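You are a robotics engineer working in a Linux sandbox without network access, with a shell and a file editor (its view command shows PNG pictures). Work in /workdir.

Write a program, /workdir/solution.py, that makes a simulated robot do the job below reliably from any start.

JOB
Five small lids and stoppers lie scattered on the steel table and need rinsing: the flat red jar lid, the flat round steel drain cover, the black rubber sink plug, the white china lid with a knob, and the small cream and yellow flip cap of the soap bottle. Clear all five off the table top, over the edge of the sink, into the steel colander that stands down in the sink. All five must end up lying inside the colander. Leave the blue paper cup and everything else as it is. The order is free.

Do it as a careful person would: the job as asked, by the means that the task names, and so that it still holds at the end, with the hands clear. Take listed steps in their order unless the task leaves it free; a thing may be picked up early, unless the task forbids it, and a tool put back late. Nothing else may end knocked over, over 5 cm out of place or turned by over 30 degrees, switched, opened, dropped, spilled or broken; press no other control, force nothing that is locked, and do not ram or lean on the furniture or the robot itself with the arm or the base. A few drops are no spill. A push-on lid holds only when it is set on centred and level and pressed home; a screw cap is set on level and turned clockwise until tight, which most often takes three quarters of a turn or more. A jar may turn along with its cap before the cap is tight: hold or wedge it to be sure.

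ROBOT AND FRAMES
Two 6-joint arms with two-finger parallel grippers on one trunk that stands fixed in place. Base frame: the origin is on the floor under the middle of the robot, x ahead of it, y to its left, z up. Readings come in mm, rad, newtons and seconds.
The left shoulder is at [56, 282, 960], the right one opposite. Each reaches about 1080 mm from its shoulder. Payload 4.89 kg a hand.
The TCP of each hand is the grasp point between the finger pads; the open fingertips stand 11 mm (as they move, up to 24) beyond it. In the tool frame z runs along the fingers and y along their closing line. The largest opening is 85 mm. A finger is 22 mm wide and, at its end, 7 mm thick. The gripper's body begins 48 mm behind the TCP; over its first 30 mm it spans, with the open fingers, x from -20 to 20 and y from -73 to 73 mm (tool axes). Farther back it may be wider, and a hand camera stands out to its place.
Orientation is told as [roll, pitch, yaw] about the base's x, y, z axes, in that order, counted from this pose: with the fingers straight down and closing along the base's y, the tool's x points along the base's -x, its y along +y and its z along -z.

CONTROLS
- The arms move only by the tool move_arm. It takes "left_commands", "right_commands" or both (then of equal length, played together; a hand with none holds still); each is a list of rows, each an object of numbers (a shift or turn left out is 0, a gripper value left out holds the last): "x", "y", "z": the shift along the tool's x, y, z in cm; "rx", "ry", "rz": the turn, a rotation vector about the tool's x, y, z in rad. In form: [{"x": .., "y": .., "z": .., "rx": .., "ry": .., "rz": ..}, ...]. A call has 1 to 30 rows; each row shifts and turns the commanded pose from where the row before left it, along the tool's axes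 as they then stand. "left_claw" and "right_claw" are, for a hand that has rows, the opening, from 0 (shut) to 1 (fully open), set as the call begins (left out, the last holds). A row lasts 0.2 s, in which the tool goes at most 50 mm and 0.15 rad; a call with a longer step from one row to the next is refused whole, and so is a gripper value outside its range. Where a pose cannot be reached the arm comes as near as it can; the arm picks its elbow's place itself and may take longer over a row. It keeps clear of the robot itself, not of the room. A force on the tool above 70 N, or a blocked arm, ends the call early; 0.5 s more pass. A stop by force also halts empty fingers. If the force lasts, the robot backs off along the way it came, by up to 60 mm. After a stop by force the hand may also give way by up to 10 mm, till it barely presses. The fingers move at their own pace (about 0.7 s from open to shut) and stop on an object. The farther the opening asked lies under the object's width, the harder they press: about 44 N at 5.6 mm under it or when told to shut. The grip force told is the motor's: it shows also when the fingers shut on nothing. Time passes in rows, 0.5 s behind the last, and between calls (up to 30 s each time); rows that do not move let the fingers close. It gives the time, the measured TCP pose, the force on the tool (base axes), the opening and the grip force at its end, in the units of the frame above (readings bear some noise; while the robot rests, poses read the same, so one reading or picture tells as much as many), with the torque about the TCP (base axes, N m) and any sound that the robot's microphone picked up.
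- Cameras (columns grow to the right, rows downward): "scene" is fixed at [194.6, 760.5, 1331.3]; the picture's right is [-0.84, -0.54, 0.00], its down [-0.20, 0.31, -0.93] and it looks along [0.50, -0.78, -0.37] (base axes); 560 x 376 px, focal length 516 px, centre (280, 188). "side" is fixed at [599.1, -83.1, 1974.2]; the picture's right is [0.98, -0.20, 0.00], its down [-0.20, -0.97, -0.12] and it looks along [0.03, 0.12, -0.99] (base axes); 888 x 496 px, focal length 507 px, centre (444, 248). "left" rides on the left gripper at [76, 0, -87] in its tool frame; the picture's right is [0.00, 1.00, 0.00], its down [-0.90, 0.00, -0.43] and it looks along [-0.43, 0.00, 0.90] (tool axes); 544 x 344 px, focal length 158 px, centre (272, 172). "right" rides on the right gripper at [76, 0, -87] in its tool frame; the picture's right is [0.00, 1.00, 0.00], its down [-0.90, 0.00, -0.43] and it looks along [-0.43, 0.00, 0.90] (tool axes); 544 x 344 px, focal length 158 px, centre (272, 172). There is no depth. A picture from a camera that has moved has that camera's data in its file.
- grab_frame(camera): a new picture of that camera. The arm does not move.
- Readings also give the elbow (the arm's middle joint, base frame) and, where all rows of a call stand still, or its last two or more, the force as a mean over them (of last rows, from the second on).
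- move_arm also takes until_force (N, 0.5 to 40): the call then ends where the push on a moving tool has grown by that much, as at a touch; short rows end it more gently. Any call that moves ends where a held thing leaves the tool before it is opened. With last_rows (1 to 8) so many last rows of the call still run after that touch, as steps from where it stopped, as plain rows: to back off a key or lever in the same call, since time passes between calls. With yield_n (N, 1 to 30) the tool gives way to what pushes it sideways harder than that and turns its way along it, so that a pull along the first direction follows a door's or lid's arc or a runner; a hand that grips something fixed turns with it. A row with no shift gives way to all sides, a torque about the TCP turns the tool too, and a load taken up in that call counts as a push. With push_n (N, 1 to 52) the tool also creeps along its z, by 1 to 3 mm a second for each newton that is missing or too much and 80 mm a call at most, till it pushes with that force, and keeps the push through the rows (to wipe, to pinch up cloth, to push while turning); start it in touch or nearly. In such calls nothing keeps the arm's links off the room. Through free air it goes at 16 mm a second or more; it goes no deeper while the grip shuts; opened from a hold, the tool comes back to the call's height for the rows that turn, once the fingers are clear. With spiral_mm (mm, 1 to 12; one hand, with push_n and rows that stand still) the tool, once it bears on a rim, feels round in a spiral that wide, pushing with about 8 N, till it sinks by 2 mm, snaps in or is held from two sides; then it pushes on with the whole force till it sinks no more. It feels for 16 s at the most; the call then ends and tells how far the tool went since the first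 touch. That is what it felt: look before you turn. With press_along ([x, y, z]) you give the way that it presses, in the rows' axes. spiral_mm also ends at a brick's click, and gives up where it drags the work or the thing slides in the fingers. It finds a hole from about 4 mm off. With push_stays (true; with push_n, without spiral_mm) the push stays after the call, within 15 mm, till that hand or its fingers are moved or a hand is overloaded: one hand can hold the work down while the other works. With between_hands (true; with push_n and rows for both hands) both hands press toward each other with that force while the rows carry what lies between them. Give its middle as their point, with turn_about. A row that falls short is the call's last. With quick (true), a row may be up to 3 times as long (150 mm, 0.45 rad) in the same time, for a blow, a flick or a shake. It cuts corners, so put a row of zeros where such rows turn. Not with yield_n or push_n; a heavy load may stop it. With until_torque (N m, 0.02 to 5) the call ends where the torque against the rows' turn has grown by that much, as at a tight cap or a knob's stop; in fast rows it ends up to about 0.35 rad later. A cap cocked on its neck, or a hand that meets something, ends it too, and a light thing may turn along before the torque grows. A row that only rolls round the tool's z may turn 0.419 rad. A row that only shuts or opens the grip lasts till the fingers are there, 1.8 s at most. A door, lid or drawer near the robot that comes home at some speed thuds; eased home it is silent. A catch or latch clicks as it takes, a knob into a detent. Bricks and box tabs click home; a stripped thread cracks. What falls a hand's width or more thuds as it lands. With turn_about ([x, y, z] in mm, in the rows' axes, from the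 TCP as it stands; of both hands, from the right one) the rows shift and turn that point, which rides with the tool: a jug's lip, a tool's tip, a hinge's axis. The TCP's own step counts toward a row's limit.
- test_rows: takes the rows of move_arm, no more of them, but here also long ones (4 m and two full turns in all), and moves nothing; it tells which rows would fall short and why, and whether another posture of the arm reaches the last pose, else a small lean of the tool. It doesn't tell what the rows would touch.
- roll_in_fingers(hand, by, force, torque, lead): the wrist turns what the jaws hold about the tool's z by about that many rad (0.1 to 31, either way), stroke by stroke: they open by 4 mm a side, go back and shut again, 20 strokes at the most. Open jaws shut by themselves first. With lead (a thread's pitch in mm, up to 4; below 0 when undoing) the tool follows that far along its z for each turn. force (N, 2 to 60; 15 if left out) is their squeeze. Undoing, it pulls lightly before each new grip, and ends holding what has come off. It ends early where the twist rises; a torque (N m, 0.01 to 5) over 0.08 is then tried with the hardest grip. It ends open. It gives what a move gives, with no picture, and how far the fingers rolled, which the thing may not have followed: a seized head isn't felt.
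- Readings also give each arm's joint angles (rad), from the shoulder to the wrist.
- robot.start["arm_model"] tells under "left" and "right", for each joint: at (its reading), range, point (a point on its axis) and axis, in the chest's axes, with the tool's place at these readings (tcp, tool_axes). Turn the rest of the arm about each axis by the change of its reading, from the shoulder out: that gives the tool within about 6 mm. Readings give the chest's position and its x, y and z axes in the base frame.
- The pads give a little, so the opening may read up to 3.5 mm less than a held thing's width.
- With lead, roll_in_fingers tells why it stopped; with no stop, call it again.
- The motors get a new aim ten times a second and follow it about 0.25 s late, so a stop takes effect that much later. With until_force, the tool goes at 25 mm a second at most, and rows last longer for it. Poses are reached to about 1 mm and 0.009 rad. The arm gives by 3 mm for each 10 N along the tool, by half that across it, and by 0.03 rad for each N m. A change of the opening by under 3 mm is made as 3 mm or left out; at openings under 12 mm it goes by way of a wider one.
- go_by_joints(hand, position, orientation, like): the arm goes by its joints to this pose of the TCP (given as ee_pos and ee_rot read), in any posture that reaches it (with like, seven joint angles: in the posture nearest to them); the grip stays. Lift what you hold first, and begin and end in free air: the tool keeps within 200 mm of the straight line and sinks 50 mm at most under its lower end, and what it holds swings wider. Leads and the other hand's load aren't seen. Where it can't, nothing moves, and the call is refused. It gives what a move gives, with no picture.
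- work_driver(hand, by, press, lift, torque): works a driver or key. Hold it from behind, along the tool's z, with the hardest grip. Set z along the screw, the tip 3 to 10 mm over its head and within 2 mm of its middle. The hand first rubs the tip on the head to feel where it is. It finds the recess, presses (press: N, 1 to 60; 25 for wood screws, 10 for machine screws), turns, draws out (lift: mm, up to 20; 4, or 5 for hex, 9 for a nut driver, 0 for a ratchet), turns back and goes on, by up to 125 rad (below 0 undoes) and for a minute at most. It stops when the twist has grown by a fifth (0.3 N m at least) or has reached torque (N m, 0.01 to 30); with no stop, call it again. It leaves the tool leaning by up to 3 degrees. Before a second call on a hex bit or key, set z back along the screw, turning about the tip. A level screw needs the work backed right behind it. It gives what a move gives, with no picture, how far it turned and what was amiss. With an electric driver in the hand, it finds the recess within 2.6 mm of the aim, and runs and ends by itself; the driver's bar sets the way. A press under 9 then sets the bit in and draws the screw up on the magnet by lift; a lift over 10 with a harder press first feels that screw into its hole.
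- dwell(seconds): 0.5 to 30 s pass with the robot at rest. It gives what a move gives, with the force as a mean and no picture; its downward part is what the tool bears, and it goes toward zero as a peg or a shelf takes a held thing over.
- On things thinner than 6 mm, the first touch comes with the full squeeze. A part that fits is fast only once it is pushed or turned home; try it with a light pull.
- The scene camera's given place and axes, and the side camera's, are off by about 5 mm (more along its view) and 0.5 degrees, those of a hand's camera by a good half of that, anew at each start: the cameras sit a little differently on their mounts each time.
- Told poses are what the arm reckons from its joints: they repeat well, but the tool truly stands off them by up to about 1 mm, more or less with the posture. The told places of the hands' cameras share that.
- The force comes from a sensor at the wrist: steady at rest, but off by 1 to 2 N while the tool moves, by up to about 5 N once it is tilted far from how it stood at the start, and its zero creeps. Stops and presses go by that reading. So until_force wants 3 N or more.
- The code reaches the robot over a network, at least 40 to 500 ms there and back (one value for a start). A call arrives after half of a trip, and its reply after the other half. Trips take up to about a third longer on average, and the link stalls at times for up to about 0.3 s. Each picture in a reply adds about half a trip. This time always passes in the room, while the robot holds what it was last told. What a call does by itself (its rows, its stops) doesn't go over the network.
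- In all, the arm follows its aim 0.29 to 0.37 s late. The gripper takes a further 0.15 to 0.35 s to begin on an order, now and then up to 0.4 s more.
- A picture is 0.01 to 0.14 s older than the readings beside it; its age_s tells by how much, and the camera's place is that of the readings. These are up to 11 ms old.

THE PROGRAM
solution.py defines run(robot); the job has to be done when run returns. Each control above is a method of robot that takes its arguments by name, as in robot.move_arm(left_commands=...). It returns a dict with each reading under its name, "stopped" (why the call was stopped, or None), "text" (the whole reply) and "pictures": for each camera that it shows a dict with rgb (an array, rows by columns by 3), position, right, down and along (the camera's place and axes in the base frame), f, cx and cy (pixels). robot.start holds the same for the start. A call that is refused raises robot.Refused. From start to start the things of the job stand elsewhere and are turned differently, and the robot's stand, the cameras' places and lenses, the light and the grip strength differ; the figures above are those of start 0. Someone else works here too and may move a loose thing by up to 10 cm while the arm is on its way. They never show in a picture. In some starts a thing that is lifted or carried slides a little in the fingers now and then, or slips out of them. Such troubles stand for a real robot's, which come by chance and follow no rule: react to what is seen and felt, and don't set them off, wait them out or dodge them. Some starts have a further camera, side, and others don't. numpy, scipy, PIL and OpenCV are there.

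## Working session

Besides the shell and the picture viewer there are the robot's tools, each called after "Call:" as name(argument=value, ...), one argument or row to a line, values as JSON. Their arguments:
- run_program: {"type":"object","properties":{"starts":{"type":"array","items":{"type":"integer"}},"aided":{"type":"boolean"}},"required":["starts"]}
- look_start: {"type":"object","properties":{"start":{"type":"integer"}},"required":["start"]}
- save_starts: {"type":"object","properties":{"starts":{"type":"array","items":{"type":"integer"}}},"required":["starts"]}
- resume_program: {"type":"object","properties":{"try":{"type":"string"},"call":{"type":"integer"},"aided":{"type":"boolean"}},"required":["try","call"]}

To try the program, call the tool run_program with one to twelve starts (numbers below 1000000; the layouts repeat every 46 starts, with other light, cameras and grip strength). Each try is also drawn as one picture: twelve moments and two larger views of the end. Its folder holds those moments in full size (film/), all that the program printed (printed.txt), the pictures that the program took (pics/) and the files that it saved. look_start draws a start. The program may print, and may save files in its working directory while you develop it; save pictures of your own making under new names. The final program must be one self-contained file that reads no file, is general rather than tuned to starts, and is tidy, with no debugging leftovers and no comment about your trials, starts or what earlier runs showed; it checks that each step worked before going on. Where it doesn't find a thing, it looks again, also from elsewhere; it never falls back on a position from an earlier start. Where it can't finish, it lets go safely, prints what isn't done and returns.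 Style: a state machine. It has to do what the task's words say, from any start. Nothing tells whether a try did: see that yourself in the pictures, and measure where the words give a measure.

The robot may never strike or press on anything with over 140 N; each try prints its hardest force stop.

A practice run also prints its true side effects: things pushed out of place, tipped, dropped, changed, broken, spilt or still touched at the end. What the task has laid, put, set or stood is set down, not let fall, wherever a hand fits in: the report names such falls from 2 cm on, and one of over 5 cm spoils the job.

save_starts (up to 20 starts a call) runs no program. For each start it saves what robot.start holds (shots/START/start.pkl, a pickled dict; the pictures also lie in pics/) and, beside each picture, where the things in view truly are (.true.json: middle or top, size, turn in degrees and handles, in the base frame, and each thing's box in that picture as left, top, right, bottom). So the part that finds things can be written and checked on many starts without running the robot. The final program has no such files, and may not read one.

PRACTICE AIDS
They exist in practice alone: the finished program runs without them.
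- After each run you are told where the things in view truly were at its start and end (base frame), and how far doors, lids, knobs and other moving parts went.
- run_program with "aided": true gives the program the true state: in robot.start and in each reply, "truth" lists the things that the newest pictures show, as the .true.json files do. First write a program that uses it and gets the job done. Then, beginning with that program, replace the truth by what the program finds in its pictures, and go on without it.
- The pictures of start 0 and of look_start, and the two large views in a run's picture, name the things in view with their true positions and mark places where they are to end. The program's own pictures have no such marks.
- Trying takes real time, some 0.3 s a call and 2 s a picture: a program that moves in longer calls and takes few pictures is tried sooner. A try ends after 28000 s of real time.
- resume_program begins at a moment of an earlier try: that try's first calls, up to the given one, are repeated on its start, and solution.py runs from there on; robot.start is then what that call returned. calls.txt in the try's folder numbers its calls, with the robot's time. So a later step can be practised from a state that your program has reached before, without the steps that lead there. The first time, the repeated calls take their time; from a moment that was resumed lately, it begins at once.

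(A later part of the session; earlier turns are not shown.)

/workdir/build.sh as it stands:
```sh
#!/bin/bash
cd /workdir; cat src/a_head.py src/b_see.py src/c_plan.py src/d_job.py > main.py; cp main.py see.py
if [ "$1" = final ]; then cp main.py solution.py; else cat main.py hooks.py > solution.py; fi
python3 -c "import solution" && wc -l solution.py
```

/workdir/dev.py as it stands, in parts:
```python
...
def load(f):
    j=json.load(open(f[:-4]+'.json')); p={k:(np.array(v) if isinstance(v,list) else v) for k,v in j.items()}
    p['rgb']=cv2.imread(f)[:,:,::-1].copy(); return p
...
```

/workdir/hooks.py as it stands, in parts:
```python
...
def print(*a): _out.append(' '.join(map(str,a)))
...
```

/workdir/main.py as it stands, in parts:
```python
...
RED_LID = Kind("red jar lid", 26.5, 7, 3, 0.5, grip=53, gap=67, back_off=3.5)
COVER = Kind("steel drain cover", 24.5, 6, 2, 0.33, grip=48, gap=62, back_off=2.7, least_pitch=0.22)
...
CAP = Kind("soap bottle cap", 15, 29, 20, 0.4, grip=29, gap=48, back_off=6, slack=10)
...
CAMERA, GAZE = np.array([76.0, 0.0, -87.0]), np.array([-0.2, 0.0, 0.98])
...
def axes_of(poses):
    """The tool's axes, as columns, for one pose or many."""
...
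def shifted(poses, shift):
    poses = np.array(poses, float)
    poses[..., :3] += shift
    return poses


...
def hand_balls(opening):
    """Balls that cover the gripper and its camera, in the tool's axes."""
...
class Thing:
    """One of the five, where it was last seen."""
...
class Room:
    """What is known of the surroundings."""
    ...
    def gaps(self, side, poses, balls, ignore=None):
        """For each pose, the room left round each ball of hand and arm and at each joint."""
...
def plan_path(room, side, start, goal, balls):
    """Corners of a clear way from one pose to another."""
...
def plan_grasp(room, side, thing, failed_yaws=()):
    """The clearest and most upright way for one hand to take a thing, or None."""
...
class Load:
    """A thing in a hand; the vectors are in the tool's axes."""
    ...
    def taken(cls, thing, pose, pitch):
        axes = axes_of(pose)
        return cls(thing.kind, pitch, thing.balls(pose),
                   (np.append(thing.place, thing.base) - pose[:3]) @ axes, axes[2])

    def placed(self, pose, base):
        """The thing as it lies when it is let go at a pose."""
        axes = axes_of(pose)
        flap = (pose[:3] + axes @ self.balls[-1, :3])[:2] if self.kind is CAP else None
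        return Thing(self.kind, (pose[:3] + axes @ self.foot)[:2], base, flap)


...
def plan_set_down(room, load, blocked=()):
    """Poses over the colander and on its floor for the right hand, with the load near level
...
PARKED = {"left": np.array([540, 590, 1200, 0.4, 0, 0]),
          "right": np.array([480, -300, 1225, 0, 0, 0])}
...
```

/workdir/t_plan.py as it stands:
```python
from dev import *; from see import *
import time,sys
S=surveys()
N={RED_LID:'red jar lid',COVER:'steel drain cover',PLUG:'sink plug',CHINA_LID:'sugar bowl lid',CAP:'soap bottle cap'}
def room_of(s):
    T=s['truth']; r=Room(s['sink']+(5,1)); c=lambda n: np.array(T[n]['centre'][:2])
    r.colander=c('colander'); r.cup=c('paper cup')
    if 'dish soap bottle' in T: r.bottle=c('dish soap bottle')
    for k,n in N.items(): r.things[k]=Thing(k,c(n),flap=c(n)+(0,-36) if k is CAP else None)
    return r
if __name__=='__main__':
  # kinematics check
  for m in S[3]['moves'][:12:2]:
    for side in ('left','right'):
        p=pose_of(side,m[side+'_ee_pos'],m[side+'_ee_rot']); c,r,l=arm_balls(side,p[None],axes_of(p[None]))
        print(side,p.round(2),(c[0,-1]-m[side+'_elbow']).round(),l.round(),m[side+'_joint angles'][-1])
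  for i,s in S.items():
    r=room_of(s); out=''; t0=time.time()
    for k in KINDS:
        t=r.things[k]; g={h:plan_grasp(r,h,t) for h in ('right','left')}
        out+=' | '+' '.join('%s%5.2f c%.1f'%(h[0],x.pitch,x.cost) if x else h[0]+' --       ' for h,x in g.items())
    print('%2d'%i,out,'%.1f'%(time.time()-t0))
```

```bash
cd /workdir && (REPS=1 python3 t_sd.py 46 1 2 3 4 5 6 7 8 9 10 11 12 14 > tmp/a.txt 2>&1 &) ; REPS=3 python3 t_sd.py 13 25 29 > tmp/b.txt 2>&1; sleep 5; cat tmp/a.txt tmp/b.txt; python3 - <<'EOF'
from t_plan import *
for i,s in S.items():
    r=room_of(s); print(i,r.sink,'col',r.colander-r.sink,'bottle',None if r.bottle is None else r.bottle-r.sink,end=' | ' if i%2 else '\n')
EOF
```

```text
46  |r33 h  2 t0.10 y-0.0 g14(14)|r35 h  3 t0.01 y-0.2 g12(16)|r37 h 11 t0.01 y+0.0 g10(16)|r36 h 15 t0.08 y-0.1 g12(22)|r34 h  3 t0.18 y+0.1 g 5(16) 4s
 1 |r34 h  3 t0.12 y-0.0 g13(14)|r35 h  2 t0.01 y-0.2 g11(14)|r36 h 11 t0.01 y-0.0 g10(16)|r36 h 17 t0.13 y-0.1 g12(14)|r35 h  2 t0.18 y-0.2 g 6(16) 3s
 2  |r34 h  3 t0.03 y+0.0 g14(14)|r35 h  3 t0.03 y-0.2 g16(16)|r36 h 10 t0.03 y+0.0 g11(16)|r36 h 16 t0.06 y-0.1 g13(14)|r35 h  2 t0.14 y-0.1 g 3(16) 4s
 3  |r33 h  4 t0.19 y-0.0 g11(14)|r35 h  4 t0.08 y-0.3 g 8(16)|r38 h 15 t0.08 y-0.0 g 7(16)|r36 h 19 t0.18 y-0.2 g11(14)|r36 h  4 t0.22 y-0.1 g 7(16) 4s
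 4  |r33 h  2 t0.10 y+0.0 g14(13)|r35 h  3 t0.01 y-0.2 g13(14)|r37 h 11 t0.02 y+0.0 g11(16)|r35 h 11 t0.14 y-0.0 g12(14)|r35 h  1 t0.12 y-0.1 g 0(16) 7s
 5  |r34 h 11 t0.33 y-0.3 g 8(25)|r34 h  9 t0.31 y-0.4 g 4(16)|r36 h 13 t0.17 y-0.1 g 9(22)|r36 h 13 t0.36 y-0.3 g 4(22)|r34 h  5 t0.18 y-0.2 g 2(18) 7s
 6  |r33 h  7 t0.25 y-0.2 g 8(22)|r35 h  3 t0.15 y-0.3 g 1(16)|r36 h 13 t0.10 y-0.1 g11(22)|r36 h 10 t0.28 y-0.3 g 3(22)|r35 h  5 t0.31 y-0.3 g 9(22) 7s
 7 P|r34 h  3 t0.02 y+0.0 g11(25)|r35 h  2 t0.01 y-0.2 g10(15)|r37 h 12 t0.06 y-0.0 g 9(22)|r35 h 12 t0.09 y+0.0 g11(14)|r35 h  2 t0.18 y-0.1 g 7(16) 4s
 8  |r34 h  6 t0.11 y-0.0 g 8(22)|r34 h  2 t0.12 y-0.3 g 5(16)|r37 h 12 t0.14 y-0.1 g 8(22)|r36 h 17 t0.09 y-0.1 g12(14)|r35 h  5 t0.27 y-0.3 g 6(22) 4s
 9  |r35 h  8 t0.22 y-0.2 g 4(18)|r34 h  6 t0.23 y-0.3 g 1(16)|r37 h 13 t0.14 y-0.1 g10(22)|r37 h 19 t0.15 y-0.1 g 8(22)|r35 h  6 t0.29 y-0.2 g 5(22) 4s
10 P|r33 h  3 t0.14 y-0.0 g11(14)|r35 h  3 t0.02 y-0.2 g11(16)|r37 h 12 t0.02 y-0.0 g 9(16)|r36 h 17 t0.15 y-0.1 g12(14)|r35 h  3 t0.15 y-0.1 g 2(16) 4s
11  |r34 h  2 t0.05 y-0.0 g14(14)|r34 h  3 t0.01 y+0.2 g13(14)|r37 h 10 t0.03 y-0.0 g11(16)|r36 h 15 t0.01 y+0.0 g19(16)|r35 h  2 t0.17 y-0.2 g 7(16) 4s
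12  |r34 h  6 t0.15 y-0.1 g 9(22)|r35 h  6 t0.16 y-0.1 g 6(22)|r35 h 10 t0.12 y-0.1 g 8(22)|r36 h 17 t0.15 y-0.1 g 8(22)|r34 h  6 t0.28 y-0.3 g 8(22) 2s
14 P|r34 h  3 t0.01 y+0.0 g22(25)|r35 h  2 t0.04 y-0.2 g14(16)|r37 h 11 t0.01 y+0.0 g10(16)|r36 h 16 t0.01 y-0.0 g16(14)|r35 h  2 t0.16 y-0.0 g 5(16) 3s
13 P|r34 h  4 t0.04 y+0.0 g14(14)|r34 h  2 t0.04 y+0.2 g14(16)|r37 h 10 t0.03 y+0.0 g11(16)|r36 h 17 t0.02 y+0.0 g14(14)|r35 h  2 t0.14 y+0.1 g 3(16) 4s
13 P|r34 h  3 t0.04 y-0.0 g13(14)|r35 h  2 t0.04 y+0.2 g14(16)|r37 h 11 t0.02 y-0.0 g11(16)|r36 h 16 t0.02 y+0.0 g14(14)|r34 h  2 t0.16 y+0.1 g 5(16) 4s
13 P|r34 h  4 t0.02 y-0.0 g14(14)|r34 h  2 t0.02 y+0.2 g14(22)|r37 h 11 t0.03 y+0.0 g11(16)|r36 h 15 t0.01 y-0.0 g16(14)|r34 h  2 t0.16 y+0.1 g 5(16) 4s
25 P|r33 h 17 t0.51 y-0.5 g 0(18)|r34 h 17 t0.54 y-0.6 g 0(16)|r38 h 20 t0.30 y-0.3 g 1(29)|r38 h 25 t0.41 y-0.4 g 1(30)|r34 h 14 t0.55 y-0.5 g 0(29) 16s
25 P|r33 h 18 t0.51 y-0.5 g 2(30)|r33 h 15 t0.48 y-0.5 g 1(30)|r37 h 14 t0.48 y-0.5 g 1(29)|r36 h 25 t0.25 y-0.3 g 3(29)|r35 h  7 t0.58 y-0.6 g 2(30) 7s
25 P|r33 h 19 t0.55 y-0.5 g 1(30)|r34 h 17 t0.60 y-0.5 g 1(30)|r34 h 14 t0.49 y-0.4 g 1(29)|r35 h 25 t0.30 y-0.3 g 2(29)|r33 h 14 t0.63 y-0.6 g 2(29) 11s
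29 P|r30 h 14 t0.62 y+0.5 g 0(29)|r30 h 15 t0.52 y+0.5 g 0(29)|r39 h 21 t0.30 y+0.3 g 3(18)|r39 h 24 t0.42 y+0.4 g 4(29)|r33 h 14 t0.55 y+0.6 g 3(29) 14s
29 P|r33 h 19 t0.56 y+0.5 g 1(29)|r52 h 26 t0.47 y+0.2 g-0(29)|r37 h 20 t0.32 y+0.3 g 1(18)|r39 h 24 t0.42 y+0.4 g 3(29)|r25 h 14 t0.54 y+0.5 g 0(29) 23s
29 P|r32 h 16 t0.48 y+0.4 g 0(18)|r50 h 23 t0.43 y+0.2 g 0(18)|r38 h 19 t0.29 y+0.3 g 2(18)|r38 h 21 t0.41 y+0.4 g 2(18)|r31 h 15 t0.55 y+0.6 g 1(29) 16s
1 [ 795. -237.] col [42. 43.] bottle None | 2 [ 795. -237.] col [10. 52.] bottle [-121. -258.]
3 [ 795. -287.] col [71. 21.] bottle [ -23. -269.] | 4 [ 795. -237.] col [21. 22.] bottle [-186. -279.]
5 [ 845. -237.] col [-13. -38.] bottle [-149. -247.] | 6 [ 745. -337.] col [ -5. -41.] bottle [-151. -255.]
7 [ 745. -337.] col [ 36. -39.] bottle [-183. -240.] | 8 [ 745. -337.] col [ 13. -32.] bottle [-121. -266.]
9 [ 795. -237.] col [-26. -32.] bottle [-153. -255.] | 10 [ 795. -287.] col [51. 39.] bottle [-251. -251.]
11 [ 845. -337.] col [10. 35.] bottle [ -71. -270.] | 12 [ 795. -287.] col [-19.  -5.] bottle [-156. -240.]
13 [ 845. -287.] col [ 35. -30.] bottle [-246.  -48.] | 14 [ 795. -337.] col [-32.  25.] bottle [-213. -227.]
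15 [ 745. -287.] col [46. 22.] bottle [ -15. -257.] | 16 [ 795. -337.] col [30. 21.] bottle [ -32. -261.]
17 [ 795. -287.] col [14.  9.] bottle [-109. -235.] | 18 [ 745. -287.] col [ 33. -28.] bottle [-235. -195.]
19 [ 795. -287.] col [-27.  -8.] bottle [-149. -250.] | 20 [ 845. -337.] col [10. -3.] bottle [ -68. -259.]
21 [ 845. -237.] col [ 6. 38.] bottle [ -80. -265.] | 22 [ 745. -287.] col [10. 34.] bottle [ -31. -260.]
23 [ 795. -337.] col [-2. 52.] bottle [ -68. -251.] | 24 [ 745. -287.] col [ 37. -42.] bottle [ -19. -259.]
25 [ 795. -287.] col [25. 21.] bottle [-247. -128.] | 26 [ 795. -237.] col [  6. -43.] bottle [-111. -269.]
27 [ 745. -237.] col [ 6. -2.] bottle [ -57. -263.] | 28 [ 845. -287.] col [-29. -11.] bottle [  39. -265.]
29 [ 845. -287.] col [ 63. -29.] bottle [-254. -127.] | 46 [ 745. -287.] col [29. 27.] bottle [ -55. -266.]
```

```bash
cd /workdir && cat > t_rand.py <<'EOF'
from main import *
import sys,time
rng=np.random.default_rng(int(sys.argv[1]))
for n in range(int(sys.argv[2])):
    r=Room(np.array([rng.choice([745,795,845.]),rng.choice([-237,-287,-337.])]))
    r.colander=r.sink+(rng.uniform(-35,72),rng.uniform(-45,55)); r.bottle=r.sink+(rng.uniform(-256,-240),rng.uniform(-210,30))
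    ab=np.array([*r.bottle,1312,0.9,0,0]); ab=shifted(ab,-axes_of(ab)@CAMERA)
    if r.gaps('right',ab,hand_balls(85)).min()>5: r.bottle_doubt=11
    out='%s c%s b%s d%d '%(r.sink.astype(int),(r.colander-r.sink).astype(int),(r.bottle-r.sink).astype(int),r.bottle_doubt); t0=time.time()
    for k in (RED_LID,COVER,CAP):
      try:
        t=Thing(k,r.sink+(-170,340),flap=r.sink+(-170,304) if k is CAP else None)
        g=plan_grasp(r,'right',t); load=Load.taken(t,g.touch,g.pitch); e,f=plan_set_down(r,load)
        c=load.placed(shifted(f,(*-r.colander,0)),0); r.contents[k]=c
        tilt=np.arccos(min(1,(axes_of(f)@load.up)[2])); foot=(f[:3]+axes_of(f)@load.foot)[2]-734.5
        out+='|r%2.0f h%3.0f t%.2f y%+.1f'%(np.linalg.norm(c.place),foot,tilt,f[5])
        plan_path(r,'right',shifted(g.hover,(0,0,8)),e,np.vstack([hand_balls(k.grip),load.balls])); out+='>'
        plan_path(r,'right',e,g.hover,hand_balls(85)); out+='<'; plan_path(r,'right',e,PARKED['right'],hand_balls(85)); out+='^'
      except NoWay as ex: out+=' !!%s'%ex
    print(out,'%.0fs'%(time.time()-t0),flush=True)
EOF
(timeout 560 python3 t_rand.py 1 24 > tmp/a.txt 2>&1 &) ; timeout 560 python3 t_rand.py 2 24 > tmp/b.txt 2>&1; sleep 10; cat tmp/a.txt tmp/b.txt
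```

```text
[ 795 -287] c[ 66 -30] b[-240 -135] d11 |r54 h 28 t0.34 y+0.3><^|r54 h 27 t0.48 y+0.3><^|r32 h 15 t0.61 y+0.6><^ 19s
[ 845 -287] c[53 -4] b[-247 -203] d11 |r33 h  6 t0.20 y-0.1><^|r34 h  2 t0.09 y-0.3><^|r35 h  4 t0.06 y-0.1><^ 3s
[ 845 -337] c[ 22 -12] b[-243 -137] d11 |r34 h 16 t0.47 y-0.4><^|r34 h 14 t0.53 y-0.4><^|r33 h 13 t0.57 y-0.6><^ 8s
[ 745 -287] c[-20  -4] b[-252 -147] d11 |r34 h 13 t0.42 y-0.3><^|r33 h 15 t0.47 y-0.5><^|r34 h 12 t0.50 y-0.5><^ 13s
[ 745 -337] c[-4  3] b[-240   20] d11 |r35 h  3 t0.02 y+0.0><^|r35 h  3 t0.04 y+0.2><^|r34 h  2 t0.06 y-0.0><^ 8s
[ 745 -337] c[ 22 -17] b[-253   22] d11 |r34 h  3 t0.04 y-0.0><^|r35 h  3 t0.03 y+0.2><^|r34 h  3 t0.06 y-0.0><^ 9s
[ 795 -287] c[-22  17] b[-243  -62] d11 |r33 h  7 t0.19 y+0.1><^|r34 h  8 t0.29 y+0.3><^|r34 h  7 t0.31 y+0.2><^ 11s
[ 845 -337] c[-30   7] b[-248 -195] d11 |r34 h  5 t0.06 y-0.0><^|r35 h  2 t0.04 y-0.2><^|r33 h  3 t0.08 y+0.0><^ 2s
[ 795 -287] c[56 14] b[-251   -8] d11 |r33 h  4 t0.15 y+0.0><^|r34 h  4 t0.04 y+0.2><^|r35 h  5 t0.05 y+0.0><^ 11s
[ 795 -287] c[19 30] b[-253  -13] d11 |r34 h  2 t0.09 y+0.0><^|r35 h  3 t0.01 y+0.2><^|r34 h  3 t0.04 y-0.0><^ 10s
[ 745 -337] c[ 49 -25] b[-243 -164] d11 |r34 h 10 t0.34 y-0.3><^|r34 h  8 t0.30 y-0.4><^|r34 h  7 t0.40 y-0.4><^ 3s
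[ 795 -237] c[56 41] b[-241  -96] d11 |r34 h 15 t0.46 y+0.4><^|r35 h 14 t0.52 y+0.4><^|r34 h 11 t0.58 y+0.6><^ 18s
[ 795 -237] c[-34  19] b[-244   -9] d11 |r34 h  5 t0.07 y+0.0><^|r34 h  2 t0.10 y+0.2><^|r33 h  2 t0.20 y-0.1><^ 8s
[ 845 -237] c[-11  18] b[-243   21] d11 |r34 h  4 t0.03 y+0.1><^|r35 h  3 t0.08 y-0.2><^|r33 h  2 t0.17 y+0.0><^ 6s
[ 845 -237] c[16 44] b[-249  -68] d11 |r33 h  9 t0.30 y+0.2><^|r35 h  9 t0.35 y+0.2><^|r33 h  5 t0.39 y+0.4><^ 8s
[ 845 -237] c[37 46] b[-242    2] d11 |r34 h  2 t0.10 y-0.0><^|r34 h  4 t0.04 y+0.2><^|r33 h  2 t0.16 y-0.2><^ 6s
[ 745 -287] c[-8 31] b[-252  -10] d11 |r34 h  3 t0.02 y-0.0><^|r35 h  3 t0.04 y+0.2><^|r34 h  2 t0.09 y-0.0><^ 6s
[ 745 -237] c[ 53 -28] b[-249 -133] d11 |r34 h  9 t0.33 y+0.2><^|r34 h 10 t0.37 y+0.3><^|r34 h  8 t0.33 y+0.3><^ 15s
[ 745 -337] c[-15  -5] b[-255 -147] d11 |r33 h 12 t0.36 y-0.3><^|r34 h 10 t0.35 y-0.2><^|r34 h 11 t0.44 y-0.4><^ 1s
[ 795 -287] c[-23  18] b[-249  -35] d11 |r34 h  5 t0.09 y+0.0><^|r33 h  2 t0.10 y+0.3><^|r33 h  2 t0.19 y+0.1><^ 4s
[ 795 -287] c[11 41] b[-245  -15] d11 |r34 h  4 t0.06 y-0.0><^|r34 h  2 t0.05 y+0.2><^|r34 h  3 t0.08 y+0.0><^ 8s
[ 745 -287] c[ 23 -25] b[-240 -151] d11 |r32 h 19 t0.55 y-0.5><^|r34 h 16 t0.54 y-0.4><^|r34 h  9 t0.61 y-0.6><^ 12s
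[ 845 -237] c[-3 36] b[-254  -65] d11 |r34 h  7 t0.21 y+0.1><^|r34 h  7 t0.32 y+0.2><^|r34 h  8 t0.33 y+0.3><^ 10s
[ 845 -337] c[-14 -39] b[-251  -52] d11 |r34 h  4 t0.05 y+0.0><^|r34 h  2 t0.07 y+0.2><^|r34 h  3 t0.12 y+0.0><^ 6s
[ 745 -287] c[-18  -1] b[-245 -108] d11 |r34 h 15 t0.45 y+0.4><^|r33 h 15 t0.48 y+0.4><^|r32 h  9 t0.53 y+0.5><^ 14s
[ 745 -287] c[68 23] b[-249 -165] d11 |r34 h  7 t0.24 y-0.2><^|r34 h  3 t0.16 y-0.4><^|r34 h  2 t0.12 y-0.1><^ 4s
[ 745 -287] c[19 44] b[-243 -133] d11 |r34 h 11 t0.35 y-0.3><^|r34 h  8 t0.29 y-0.4><^|r34 h  7 t0.41 y-0.4><^ 7s
[ 845 -337] c[15 24] b[-254 -184] d11 |r34 h  3 t0.04 y+0.1><^|r34 h  2 t0.02 y-0.2><^|r33 h  2 t0.15 y-0.1><^ 2s
[ 845 -237] c[59 22] b[-242  -55] d11 |r34 h  5 t0.16 y+0.1><^|r35 h  4 t0.17 y+0.3><^|r35 h  3 t0.08 y+0.1><^ 8s
[ 795 -287] c[20 14] b[-242 -104] d11 |r33 h 17 t0.50 y+0.5><^|r32 h 19 t0.66 y+0.6><^|r32 h 13 t0.47 y+0.5><^ 16s
[ 795 -337] c[30 37] b[-248  -43] d11 |r33 h 10 t0.33 y+0.3><^|r35 h 10 t0.35 y+0.4><^|r34 h  5 t0.24 y+0.2><^ 15s
[ 795 -287] c[ 20 -23] b[-254 -200] d11 |r34 h  6 t0.22 y-0.2><^|r34 h  3 t0.14 y-0.3><^|r35 h  2 t0.13 y-0.1><^ 5s
[ 795 -337] c[13 44] b[-242 -117] d11 |r34 h 13 t0.39 y-0.4><^|r35 h  9 t0.31 y-0.4><^|r34 h  7 t0.44 y-0.4><^ 4s
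[ 845 -337] c[28 31] b[-249 -162] d11 |r34 h  5 t0.10 y-0.0><^|r34 h  2 t0.09 y-0.3><^|r33 h  3 t0.20 y-0.2><^ 2s
[ 845 -237] c[-15  15] b[-254 -205] d11 |r34 h  5 t0.09 y-0.0><^|r34 h  2 t0.10 y-0.3><^|r33 h  3 t0.19 y-0.1><^ 2s
[ 845 -337] c[-24   0] b[-248  -61] d11 |r34 h  7 t0.21 y+0.2><^|r34 h  8 t0.31 y+0.2><^|r34 h  8 t0.35 y+0.4><^ 11s
[ 795 -287] c[65 30] b[-246  -61] d11 |r33 h  9 t0.31 y+0.2><^|r35 h  9 t0.34 y+0.2><^|r33 h  9 t0.38 y+0.4><^ 6s
[ 745 -287] c[ 68 -22] b[-244  -76] d11 |r34 h  6 t0.10 y+0.0><^|r34 h  2 t0.09 y+0.3><^|r35 h  4 t0.18 y+0.1><^ 6s
[ 745 -237] c[-3 47] b[-243 -206] d11 |r34 h  4 t0.01 y+0.0><^|r35 h  3 t0.03 y-0.2><^|r33 h  2 t0.14 y-0.0><^ 3s
[ 745 -237] c[-33  37] b[-254 -196] d11 |r35 h  5 t0.06 y-0.0><^|r34 h  2 t0.04 y-0.2><^|r33 h  3 t0.10 y-0.0><^ 3s
[ 795 -337] c[ 12 -13] b[-255 -116] d11 |r32 h 23 t0.68 y-0.7><^|r34 h 21 t0.71 y-0.6><^|r33 h 18 t0.69 y-0.7><^ 16s
[ 845 -287] c[ 21 -44] b[-253 -159] d11 |r33 h 22 t0.63 y-0.6><^|r34 h 20 t0.65 y-0.7><^|r33 h 16 t0.63 y-0.6><^ 12s
[ 845 -287] c[-2 16] b[-251    8] d11 |r34 h  3 t0.01 y-0.1><^|r35 h  2 t0.04 y+0.2><^|r33 h  2 t0.09 y-0.0><^ 6s
[ 795 -337] c[-28 -24] b[-246  -25] d11 |r34 h  4 t0.05 y-0.0><^|r34 h  2 t0.10 y+0.2><^|r33 h  3 t0.13 y-0.0><^ 5s
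[ 845 -237] c[-15   0] b[-245    6] d11 |r34 h  4 t0.02 y-0.0><^|r34 h  2 t0.08 y+0.2><^|r33 h  2 t0.17 y-0.0><^ 7s
[ 845 -337] c[ 49 -39] b[-240  -62] d11 |r35 h  6 t0.10 y+0.0><^|r34 h  3 t0.12 y+0.3><^|r33 h  3 t0.20 y+0.2><^ 9s
```

```bash
cd /workdir && ./build.sh
```

```text
1296 solution.py
```

Call:
run_program(
  starts=[117,213,105,110,97,118,98,101,116,111,104,114],
  aided=true,
)

```text
start 117: the program ran to its end; ended at 338 s after 171 calls; force stops 0; side effects: none; picture: runs/021_start117/film.png
truly, at the start (base frame, mm): sink plug middle [759.0, 212.0, 918.0], turned -158.0 degrees; colander middle [820.0, -266.0, 775.0], turned 47.0 degrees; sugar bowl lid middle [609.0, 418.0, 922.0], turned 96.0 degrees; soap bottle cap middle [845.0, 50.0, 918.0], turned -90.0 degrees; red jar lid middle [585.0, 80.0, 907.0], turned -90.0 degrees; steel drain cover middle [921.0, 90.0, 907.0], turned 86.0 degrees; paper cup middle [785.0, 380.0, 947.0], turned -90.0 degrees; dish soap bottle middle [548.0, -415.0, 1029.0], turned 170.0 degrees; soap bottle flip lid middle [845.0, 14.0, 927.0], turned to 152.0 degrees (shut 0.0, open 165.0)
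truly, at the end (base frame, mm): sink plug middle [808.0, -240.0, 751.0], turned -89.0 degrees; colander middle [820.0, -266.0, 775.0], turned 47.0 degrees; sugar bowl lid middle [801.0, -292.0, 764.0], turned 94.0 degrees; soap bottle cap middle [859.0, -276.0, 762.0], turned -151.0 degrees; red jar lid middle [848.0, -283.0, 738.0], turned -109.0 degrees; steel drain cover middle [854.0, -281.0, 745.0], turned 18.0 degrees; dish soap bottle middle [548.0, -415.0, 1029.0], turned 170.0 degrees; paper cup middle [785.0, 380.0, 947.0], turned -90.0 degrees
truly, parts that move: soap bottle flip lid turns from 0 (shut) to 165 (open) degrees: 152 at the start, 152 to 152.1 on the way, 152.1 at the end; tap spout turns from 0 (shut) to 140 (open) degrees: 0 at the start, 0 to 0 on the way, 0 at the end; tap lever turns from 0 (shut) to 42 (open) degrees: 0 at the start, 0 to 0 on the way, 0 at the end; tap temperature knob turns from 0 (shut) to 90 (open) degrees: -0 at the start, -0 to -0 on the way, -0 at the end; can opener crank turns from 0 (shut) to 360 (open) degrees: 0 at the start, 0 to 0 on the way, 0 at the end

start 213: the program ran to its end; ended at 420 s after 180 calls; force stops 0; side effects: none; picture: runs/021_start213/film.png
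truly, at the start (base frame, mm): sink plug middle [941.0, 141.0, 918.0], turned -150.0 degrees; colander middle [908.0, -316.0, 775.0], turned 99.0 degrees; sugar bowl lid middle [698.0, 412.0, 922.0], turned -97.0 degrees; soap bottle cap middle [858.0, 50.0, 918.0], turned -90.0 degrees; red jar lid middle [598.0, 80.0, 907.0], turned -90.0 degrees; steel drain cover middle [727.0, -8.0, 907.0], turned 24.0 degrees; dish soap bottle middle [591.0, -414.0, 1029.0], turned 81.0 degrees; soap bottle flip lid middle [858.0, 14.0, 927.0], turned to 152.0 degrees (shut 0.0, open 165.0); paper cup middle [798.0, 380.0, 947.0], turned -90.0 degrees
truly, at the end (base frame, mm): sink plug middle [909.0, -358.0, 762.0], turned 58.0 degrees; colander middle [908.0, -320.0, 775.0], turned 100.0 degrees; sugar bowl lid middle [897.0, -299.0, 766.0], turned 105.0 degrees; soap bottle cap middle [936.0, -298.0, 776.0], turned 58.0 degrees; red jar lid middle [908.0, -350.0, 738.0], turned 135.0 degrees; steel drain cover middle [920.0, -353.0, 745.0], turned -82.0 degrees; dish soap bottle middle [591.0, -414.0, 1029.0], turned 81.0 degrees; can opener crank middle [403.0, 943.0, 1017.0], turned to 0.0 degrees (shut 0.0, open 360.0); paper cup middle [798.0, 380.0, 947.0], turned -90.0 degrees
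truly, parts that move: soap bottle flip lid turns from 0 (shut) to 165 (open) degrees: 152 at the start, 152 to 152.1 on the way, 152.1 at the end; tap spout turns from 0 (shut) to 140 (open) degrees: 0 at the start, 0 to 0 on the way, 0 at the end; can opener crank turns from 0 (shut) to 360 (open) degrees: 0 at the start, 0 to 0 on the way, 0 at the end; tap lever turns from 0 (shut) to 42 (open) degrees: 0 at the start, 0 to 0 on the way, 0 at the end; tap temperature knob turns from 0 (shut) to 90 (open) degrees: -0 at the start, -0 to -0 on the way, -0 at the end

start 105: the program ran to its end; ended at 328 s after 165 calls; force stops 0; side effects: none; picture: runs/021_start105/film.png
truly, at the start (base frame, mm): sink plug middle [772.0, 125.0, 918.0], turned 77.0 degrees; colander middle [880.0, -317.0, 775.0], turned 161.0 degrees; sugar bowl lid middle [671.0, 171.0, 922.0], turned -93.0 degrees; soap bottle cap middle [859.0, 50.0, 918.0], turned -90.0 degrees; red jar lid middle [599.0, 80.0, 907.0], turned -90.0 degrees; steel drain cover middle [922.0, 152.0, 907.0], turned 169.0 degrees; dish soap bottle middle [599.0, -335.0, 1029.0], turned 123.0 degrees; paper cup middle [799.0, 380.0, 947.0], turned -90.0 degrees; soap bottle flip lid middle [859.0, 14.0, 927.0], turned to 152.0 degrees (shut 0.0, open 165.0); tap spout middle [1032.0, -314.0, 1200.0], turned to 0.0 degrees (shut 0.0, open 140.0)
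truly, at the end (base frame, mm): sink plug middle [864.0, -347.0, 755.0], turned 2.0 degrees; colander middle [880.0, -317.0, 775.0], turned 160.0 degrees; sugar bowl lid middle [865.0, -283.0, 765.0], turned -154.0 degrees; soap bottle cap middle [917.0, -330.0, 760.0], turned -115.0 degrees; red jar lid middle [913.0, -319.0, 738.0], turned -132.0 degrees; steel drain cover middle [862.0, -289.0, 738.0], turned -141.0 degrees; dish soap bottle middle [599.0, -335.0, 1029.0], turned 123.0 degrees; paper cup middle [799.0, 380.0, 947.0], turned -90.0 degrees
truly, parts that move: soap bottle flip lid turns from 0 (shut) to 165 (open) degrees: 152 at the start, 152 to 152.1 on the way, 152.1 at the end; tap spout turns from 0 (shut) to 140 (open) degrees: 0 at the start, 0 to 0 on the way, 0 at the end; tap lever turns from 0 (shut) to 42 (open) degrees: 0 at the start, 0 to 0 on the way, 0 at the end; tap temperature knob turns from 0 (shut) to 90 (open) degrees: -0 at the start, -0 to -0 on the way, -0 at the end; can opener crank turns from 0 (shut) to 360 (open) degrees: 0 at the start, 0 to 0 on the way, 0 at the end

start 110: the program ran to its end; ended at 292 s after 135 calls; force stops 0; side effects: none; picture: runs/021_start110/film.png
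truly, at the start (base frame, mm): sink plug middle [630.0, 234.0, 918.0], turned 19.0 degrees; colander middle [778.0, -315.0, 775.0], turned 12.0 degrees; sugar bowl lid middle [519.0, 393.0, 922.0], turned -144.0 degrees; soap bottle cap middle [739.0, 50.0, 918.0], turned -90.0 degrees; red jar lid middle [479.0, 80.0, 907.0], turned -90.0 degrees; steel drain cover middle [477.0, -23.0, 907.0], turned 143.0 degrees; paper cup middle [679.0, 380.0, 947.0], turned -90.0 degrees; soap bottle flip lid middle [739.0, 14.0, 927.0], turned to 152.0 degrees (shut 0.0, open 165.0); dish soap bottle middle [510.0, -482.0, 1029.0], turned -143.0 degrees; tap spout middle [932.0, -314.0, 1200.0], turned to 0.0 degrees (shut 0.0, open 140.0)
truly, at the end (base frame, mm): sink plug middle [767.0, -286.0, 754.0], turned -65.0 degrees; colander middle [778.0, -314.0, 775.0], turned 12.0 degrees; sugar bowl lid middle [812.0, -304.0, 770.0], turned 130.0 degrees; soap bottle cap middle [770.0, -347.0, 755.0], turned -114.0 degrees; red jar lid middle [810.0, -321.0, 738.0], turned -110.0 degrees; steel drain cover middle [754.0, -340.0, 738.0], turned -15.0 degrees; dish soap bottle middle [510.0, -482.0, 1029.0], turned -143.0 degrees; paper cup middle [679.0, 380.0, 947.0], turned -90.0 degrees
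truly, parts that move: soap bottle flip lid turns from 0 (shut) to 165 (open) degrees: 152 at the start, 152 to 152.1 on the way, 152.1 at the end; tap spout turns from 0 (shut) to 140 (open) degrees: 0 at the start, 0 to 0 on the way, 0 at the end; tap lever turns from 0 (shut) to 42 (open) degrees: 0 at the start, 0 to 0 on the way, 0 at the end; tap temperature knob turns from 0 (shut) to 90 (open) degrees: -0 at the start, -0 to -0 on the way, -0 at the end

start 97: the program ran to its end; ended at 467 s after 209 calls; force stops 0; side effects: none; picture: runs/021_start97/film.png
truly, at the start (base frame, mm): sink plug middle [990.0, 281.0, 918.0], turned 127.0 degrees; colander middle [832.0, -275.0, 775.0], turned -175.0 degrees; sugar bowl lid middle [669.0, 488.0, 922.0], turned -160.0 degrees; soap bottle cap middle [865.0, 100.0, 918.0], turned -90.0 degrees; red jar lid middle [605.0, 130.0, 907.0], turned -90.0 degrees; steel drain cover middle [653.0, 49.0, 907.0], turned 105.0 degrees
truly, at the end (base frame, mm): sink plug middle [824.0, -247.0, 749.0], turned 152.0 degrees; colander middle [835.0, -272.0, 775.0], turned -177.0 degrees; sugar bowl lid middle [866.0, -281.0, 763.0], turned 130.0 degrees; soap bottle cap middle [790.0, -294.0, 748.0], turned 97.0 degrees; red jar lid middle [862.0, -291.0, 739.0], turned -131.0 degrees; steel drain cover middle [703.0, -156.0, 738.0], turned 97.0 degrees; dish soap bottle middle [696.0, -484.0, 1029.0], turned 88.0 degrees; paper cup middle [805.0, 430.0, 947.0], turned -90.0 degrees
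truly, parts that move: tap spout turns from 0 (shut) to 140 (open) degrees: 0 at the start, 0 to 0 on the way, 0 at the end; soap bottle flip lid turns from 0 (shut) to 165 (open) degrees: 152 at the start, 152 to 152.2 on the way, 152.2 at the end; tap lever turns from 0 (shut) to 42 (open) degrees: 0 at the start, 0 to 0 on the way, 0 at the end; tap temperature knob turns from 0 (shut) to 90 (open) degrees: -0 at the start, -0 to -0 on the way, -0 at the end

start 118: the program ran to its end; ended at 390 s after 180 calls; force stops 0; side effects: none; picture: runs/021_start118/film.png
truly, at the start (base frame, mm): sink plug middle [942.0, 320.0, 918.0], turned 60.0 degrees; colander middle [801.0, -280.0, 775.0], turned -101.0 degrees; sugar bowl lid middle [668.0, 381.0, 922.0], turned 74.0 degrees; soap bottle cap middle [856.0, 100.0, 918.0], turned -90.0 degrees; red jar lid middle [596.0, 130.0, 907.0], turned -90.0 degrees; steel drain cover middle [885.0, 23.0, 907.0], turned 97.0 degrees; paper cup middle [796.0, 430.0, 947.0], turned -90.0 degrees; dish soap bottle middle [684.0, -506.0, 1029.0], turned 97.0 degrees; soap bottle flip lid middle [856.0, 64.0, 927.0], turned to 152.0 degrees (shut 0.0, open 165.0)
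truly, at the end (base frame, mm): sink plug middle [773.0, -267.0, 752.0], turned -16.0 degrees; colander middle [801.0, -279.0, 775.0], turned -101.0 degrees; sugar bowl lid middle [836.0, -261.0, 767.0], turned 26.0 degrees; soap bottle cap middle [806.0, -319.0, 760.0], turned -7.0 degrees; red jar lid middle [831.0, -266.0, 738.0], turned -84.0 degrees; steel drain cover middle [792.0, -314.0, 744.0], turned -24.0 degrees; dish soap bottle middle [684.0, -506.0, 1029.0], turned 97.0 degrees; paper cup middle [796.0, 430.0, 947.0], turned -90.0 degrees
truly, parts that move: soap bottle flip lid turns from 0 (shut) to 165 (open) degrees: 152 at the start, 152 to 152.2 on the way, 152.2 at the end; tap spout turns from 0 (shut) to 140 (open) degrees: 0 at the start, 0 to 0 on the way, 0 at the end; tap lever turns from 0 (shut) to 42 (open) degrees: 0 at the start, 0 to 0 on the way, 0 at the end; tap temperature knob turns from 0 (shut) to 90 (open) degrees: -0 at the start, -0 to -0 on the way, -0 at the end

start 98: the program ran to its end; ended at 306 s after 159 calls; force stops 0; side effects: none; picture: runs/021_start98/film.png
truly, at the start (base frame, mm): sink plug middle [874.0, 186.0, 918.0], turned -165.0 degrees; colander middle [740.0, -378.0, 775.0], turned 31.0 degrees; sugar bowl lid middle [611.0, 220.0, 922.0], turned -139.0 degrees; soap bottle cap middle [804.0, 0.0, 918.0], turned -90.0 degrees; red jar lid middle [544.0, 30.0, 907.0], turned -90.0 degrees; steel drain cover middle [587.0, -82.0, 907.0], turned 5.0 degrees; dish soap bottle middle [594.0, -592.0, 1029.0], turned -86.0 degrees; tap spout middle [932.0, -364.0, 1200.0], turned to 0.0 degrees (shut 0.0, open 140.0); paper cup middle [744.0, 330.0, 947.0], turned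 -90.0 degrees; tap lever middle [947.0, -355.0, 1003.0], turned to 0.0 degrees (shut 0.0, open 42.0); tap temperature knob middle [958.0, -403.0, 1003.0], turned to -0.0 degrees (shut 0.0, open 90.0); soap bottle flip lid middle [804.0, -36.0, 927.0], turned to 152.0 degrees (shut 0.0, open 165.0)
truly, at the end (base frame, mm): sink plug middle [721.0, -349.0, 755.0], turned 92.0 degrees; colander middle [740.0, -377.0, 775.0], turned 31.0 degrees; sugar bowl lid middle [772.0, -380.0, 763.0], turned 172.0 degrees; soap bottle cap middle [716.0, -418.0, 753.0], turned 130.0 degrees; red jar lid middle [772.0, -373.0, 738.0], turned -97.0 degrees; steel drain cover middle [719.0, -404.0, 738.0], turned -146.0 degrees; dish soap bottle middle [594.0, -592.0, 1029.0], turned -86.0 degrees; paper cup middle [744.0, 330.0, 947.0], turned -90.0 degrees
truly, parts that move: tap spout turns from 0 (shut) to 140 (open) degrees: 0 at the start, 0 to 0 on the way, 0 at the end; tap lever turns from 0 (shut) to 42 (open) degrees: 0 at the start, 0 to 0 on the way, 0 at the end; tap temperature knob turns from 0 (shut) to 90 (open) degrees: -0 at the start, -0 to -0 on the way, -0 at the end; soap bottle flip lid turns from 0 (shut) to 165 (open) degrees: 152 at the start, 152 to 152.1 on the way, 152.1 at the end; can opener head slides from 0 (shut) to 100 (open) mm: -0 at the start, -0 to -0 on the way, -0 at the end

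start 101: the program ran to its end; ended at 287 s after 155 calls; force stops 0; side effects: none; picture: runs/021_start101/film.png
truly, at the start (base frame, mm): sink plug middle [963.0, 292.0, 918.0], turned 126.0 degrees; colander middle [769.0, -269.0, 775.0], turned -152.0 degrees; sugar bowl lid middle [620.0, 226.0, 922.0], turned -106.0 degrees; soap bottle cap middle [851.0, 100.0, 918.0], turned -90.0 degrees; red jar lid middle [591.0, 130.0, 907.0], turned -90.0 degrees; steel drain cover middle [549.0, -12.0, 907.0], turned -34.0 degrees; paper cup middle [791.0, 430.0, 947.0], turned -90.0 degrees
truly, at the end (base frame, mm): sink plug middle [801.0, -256.0, 759.0], turned 62.0 degrees; colander middle [768.0, -267.0, 775.0], turned -154.0 degrees; sugar bowl lid middle [735.0, -261.0, 763.0], turned -157.0 degrees; soap bottle cap middle [784.0, -305.0, 752.0], turned 166.0 degrees; red jar lid middle [796.0, -253.0, 738.0], turned -100.0 degrees; steel drain cover middle [740.0, -248.0, 738.0], turned 84.0 degrees; dish soap bottle middle [642.0, -492.0, 1029.0], turned -55.0 degrees; paper cup middle [791.0, 430.0, 947.0], turned -90.0 degrees
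truly, parts that move: tap spout turns from 0 (shut) to 140 (open) degrees: 0 at the start, 0 to 0 on the way, 0 at the end; soap bottle flip lid turns from 0 (shut) to 165 (open) degrees: 152 at the start, 152 to 152.1 on the way, 152.1 at the end; tap lever turns from 0 (shut) to 42 (open) degrees: 0 at the start, 0 to 0 on the way, 0 at the end; tap temperature knob turns from 0 (shut) to 90 (open) degrees: -0 at the start, -0 to -0 on the way, -0 at the end

start 116: the program ran to its end; ended at 258 s after 134 calls; force stops 0; side effects: none; picture: runs/021_start116/film.png
truly, at the start (base frame, mm): sink plug middle [566.0, -22.0, 918.0], turned 102.0 degrees; colander middle [782.0, -329.0, 775.0], turned 102.0 degrees; sugar bowl lid middle [518.0, 284.0, 922.0], turned -166.0 degrees; soap bottle cap middle [774.0, 50.0, 918.0], turned -90.0 degrees; red jar lid middle [514.0, 80.0, 907.0], turned -90.0 degrees; steel drain cover middle [730.0, -40.0, 907.0], turned -39.0 degrees; paper cup middle [714.0, 380.0, 947.0], turned -90.0 degrees; soap bottle flip lid middle [774.0, 14.0, 927.0], turned to 152.0 degrees (shut 0.0, open 165.0); tap spout middle [932.0, -314.0, 1200.0], turned to 0.0 degrees (shut 0.0, open 140.0); dish soap bottle middle [726.0, -546.0, 1029.0], turned -53.0 degrees
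truly, at the end (base frame, mm): sink plug middle [751.0, -310.0, 756.0], turned 52.0 degrees; colander middle [778.0, -328.0, 775.0], turned 103.0 degrees; sugar bowl lid middle [770.0, -369.0, 768.0], turned 171.0 degrees; soap bottle cap middle [811.0, -324.0, 757.0], turned -74.0 degrees; red jar lid middle [801.0, -304.0, 738.0], turned -63.0 degrees; steel drain cover middle [782.0, -361.0, 738.0], turned -152.0 degrees; paper cup middle [714.0, 380.0, 947.0], turned -90.0 degrees; dish soap bottle middle [726.0, -546.0, 1029.0], turned -53.0 degrees
truly, parts that move: soap bottle flip lid turns from 0 (shut) to 165 (open) degrees: 152 at the start, 152 to 152.1 on the way, 152.1 at the end; tap spout turns from 0 (shut) to 140 (open) degrees: 0 at the start, 0 to 0 on the way, 0 at the end; tap lever turns from 0 (shut) to 42 (open) degrees: 0 at the start, 0 to 0 on the way, 0 at the end; tap temperature knob turns from 0 (shut) to 90 (open) degrees: -0 at the start, -0 to -0 on the way, -0 at the end

start 111: the program ran to its end; ended at 323 s after 152 calls; force stops 0; side effects: none; picture: runs/021_start111/film.png
truly, at the start (base frame, mm): sink plug middle [713.0, 109.0, 918.0], turned -143.0 degrees; colander middle [768.0, -295.0, 775.0], turned 53.0 degrees; sugar bowl lid middle [674.0, 451.0, 922.0], turned -94.0 degrees; soap bottle cap middle [855.0, 50.0, 918.0], turned -90.0 degrees; red jar lid middle [595.0, 80.0, 907.0], turned -90.0 degrees; steel drain cover middle [789.0, -23.0, 907.0], turned -141.0 degrees; paper cup middle [795.0, 380.0, 947.0], turned -90.0 degrees; dish soap bottle middle [646.0, -537.0, 1029.0], turned -80.0 degrees; soap bottle flip lid middle [855.0, 14.0, 927.0], turned to 152.0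 degrees (shut 0.0, open 165.0)
truly, at the end (base frame, mm): sink plug middle [739.0, -287.0, 753.0], turned 176.0 degrees; colander middle [768.0, -294.0, 775.0], turned 53.0 degrees; sugar bowl lid middle [806.0, -276.0, 768.0], turned -178.0 degrees; soap bottle cap middle [771.0, -332.0, 761.0], turned 172.0 degrees; red jar lid middle [789.0, -269.0, 738.0], turned -59.0 degrees; steel drain cover middle [782.0, -325.0, 738.0], turned 144.0 degrees; dish soap bottle middle [646.0, -537.0, 1029.0], turned -80.0 degrees; paper cup middle [795.0, 380.0, 947.0], turned -90.0 degrees; can opener crank middle [353.0, 943.0, 1017.0], turned to 0.0 degrees (shut 0.0, open 360.0)
truly, parts that move: soap bottle flip lid turns from 0 (shut) to 165 (open) degrees: 152 at the start, 152 to 152.2 on the way, 152.2 at the end; can opener crank turns from 0 (shut) to 360 (open) degrees: 0 at the start, 0 to 0 on the way, 0 at the end; tap spout turns from 0 (shut) to 140 (open) degrees: 0 at the start, 0 to 0 on the way, 0 at the end; tap lever turns from 0 (shut) to 42 (open) degrees: 0 at the start, 0 to 0 on the way, 0 at the end; tap temperature knob turns from 0 (shut) to 90 (open) degrees: -0 at the start, -0 to -0 on the way, -0 at the end

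start 104: the program ran to its end; ended at 349 s after 152 calls; force stops 0; side effects: none; picture: runs/021_start104/film.png
truly, at the start (base frame, mm): sink plug middle [892.0, 223.0, 918.0], turned 3.0 degrees; colander middle [776.0, -292.0, 775.0], turned -53.0 degrees; sugar bowl lid middle [690.0, 68.0, 922.0], turned -137.0 degrees; soap bottle cap middle [819.0, 50.0, 918.0], turned -90.0 degrees; red jar lid middle [559.0, 80.0, 907.0], turned -90.0 degrees; steel drain cover middle [706.0, 188.0, 907.0], turned 98.0 degrees; paper cup middle [759.0, 380.0, 947.0], turned -90.0 degrees; dish soap bottle middle [639.0, -527.0, 1029.0], turned 22.0 degrees
truly, at the end (base frame, mm): sink plug middle [750.0, -277.0, 753.0], turned -75.0 degrees; colander middle [775.0, -292.0, 775.0], turned -53.0 degrees; sugar bowl lid middle [810.0, -287.0, 767.0], turned -176.0 degrees; soap bottle cap middle [749.0, -308.0, 763.0], turned -161.0 degrees; red jar lid middle [801.0, -275.0, 738.0], turned -83.0 degrees; steel drain cover middle [780.0, -324.0, 738.0], turned -19.0 degrees; dish soap bottle middle [639.0, -527.0, 1029.0], turned 22.0 degrees; paper cup middle [759.0, 380.0, 947.0], turned -90.0 degrees; can opener crank middle [353.0, 943.0, 1017.0], turned to 0.0 degrees (shut 0.0, open 360.0)
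truly, parts that move: can opener crank turns from 0 (shut) to 360 (open) degrees: 0 at the start, 0 to 0 on the way, 0 at the end; soap bottle flip lid turns from 0 (shut) to 165 (open) degrees: 152 at the start, 152 to 152.1 on the way, 152.1 at the end; tap spout turns from 0 (shut) to 140 (open) degrees: 0 at the start, 0 to 0 on the way, 0 at the end; tap lever turns from 0 (shut) to 42 (open) degrees: 0 at the start, 0 to 0 on the way, 0 at the end; tap temperature knob turns from 0 (shut) to 90 (open) degrees: -0 at the start, -0 to -0 on the way, -0 at the end

start 114: the program ran to its end; ended at 269 s after 131 calls; force stops 0; side effects: none; picture: runs/021_start114/film.png
truly, at the start (base frame, mm): sink plug middle [633.0, 224.0, 918.0], turned -50.0 degrees; colander middle [755.0, -253.0, 775.0], turned -7.0 degrees; sugar bowl lid middle [524.0, 379.0, 922.0], turned -72.0 degrees; soap bottle cap middle [772.0, 50.0, 918.0], turned -90.0 degrees; red jar lid middle [512.0, 80.0, 907.0], turned -90.0 degrees; steel drain cover middle [781.0, -34.0, 907.0], turned 1.0 degrees; paper cup middle [712.0, 380.0, 947.0], turned -90.0 degrees; soap bottle flip lid middle [772.0, 14.0, 927.0], turned to 152.0 degrees (shut 0.0, open 165.0)
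truly, at the end (base frame, mm): sink plug middle [727.0, -257.0, 752.0], turned -79.0 degrees; colander middle [757.0, -253.0, 775.0], turned -7.0 degrees; sugar bowl lid middle [791.0, -256.0, 762.0], turned -124.0 degrees; soap bottle cap middle [752.0, -222.0, 764.0], turned 149.0 degrees; red jar lid middle [788.0, -250.0, 738.0], turned -120.0 degrees; steel drain cover middle [750.0, -290.0, 753.0], turned -105.0 degrees; paper cup middle [712.0, 380.0, 947.0], turned -90.0 degrees; dish soap bottle middle [714.0, -547.0, 1029.0], turned -54.0 degrees
truly, parts that move: soap bottle flip lid turns from 0 (shut) to 165 (open) degrees: 152 at the start, 152 to 152.1 on the way, 152.1 at the end; tap spout turns from 0 (shut) to 140 (open) degrees: 0 at the start, 0 to 0 on the way, 0 at the end; tap lever turns from 0 (shut) to 42 (open) degrees: 0 at the start, 0 to 0 on the way, 0 at the end; tap temperature knob turns from 0 (shut) to 90 (open) degrees: -0 at the start, -0 to -0 on the way, -0 at the end
```

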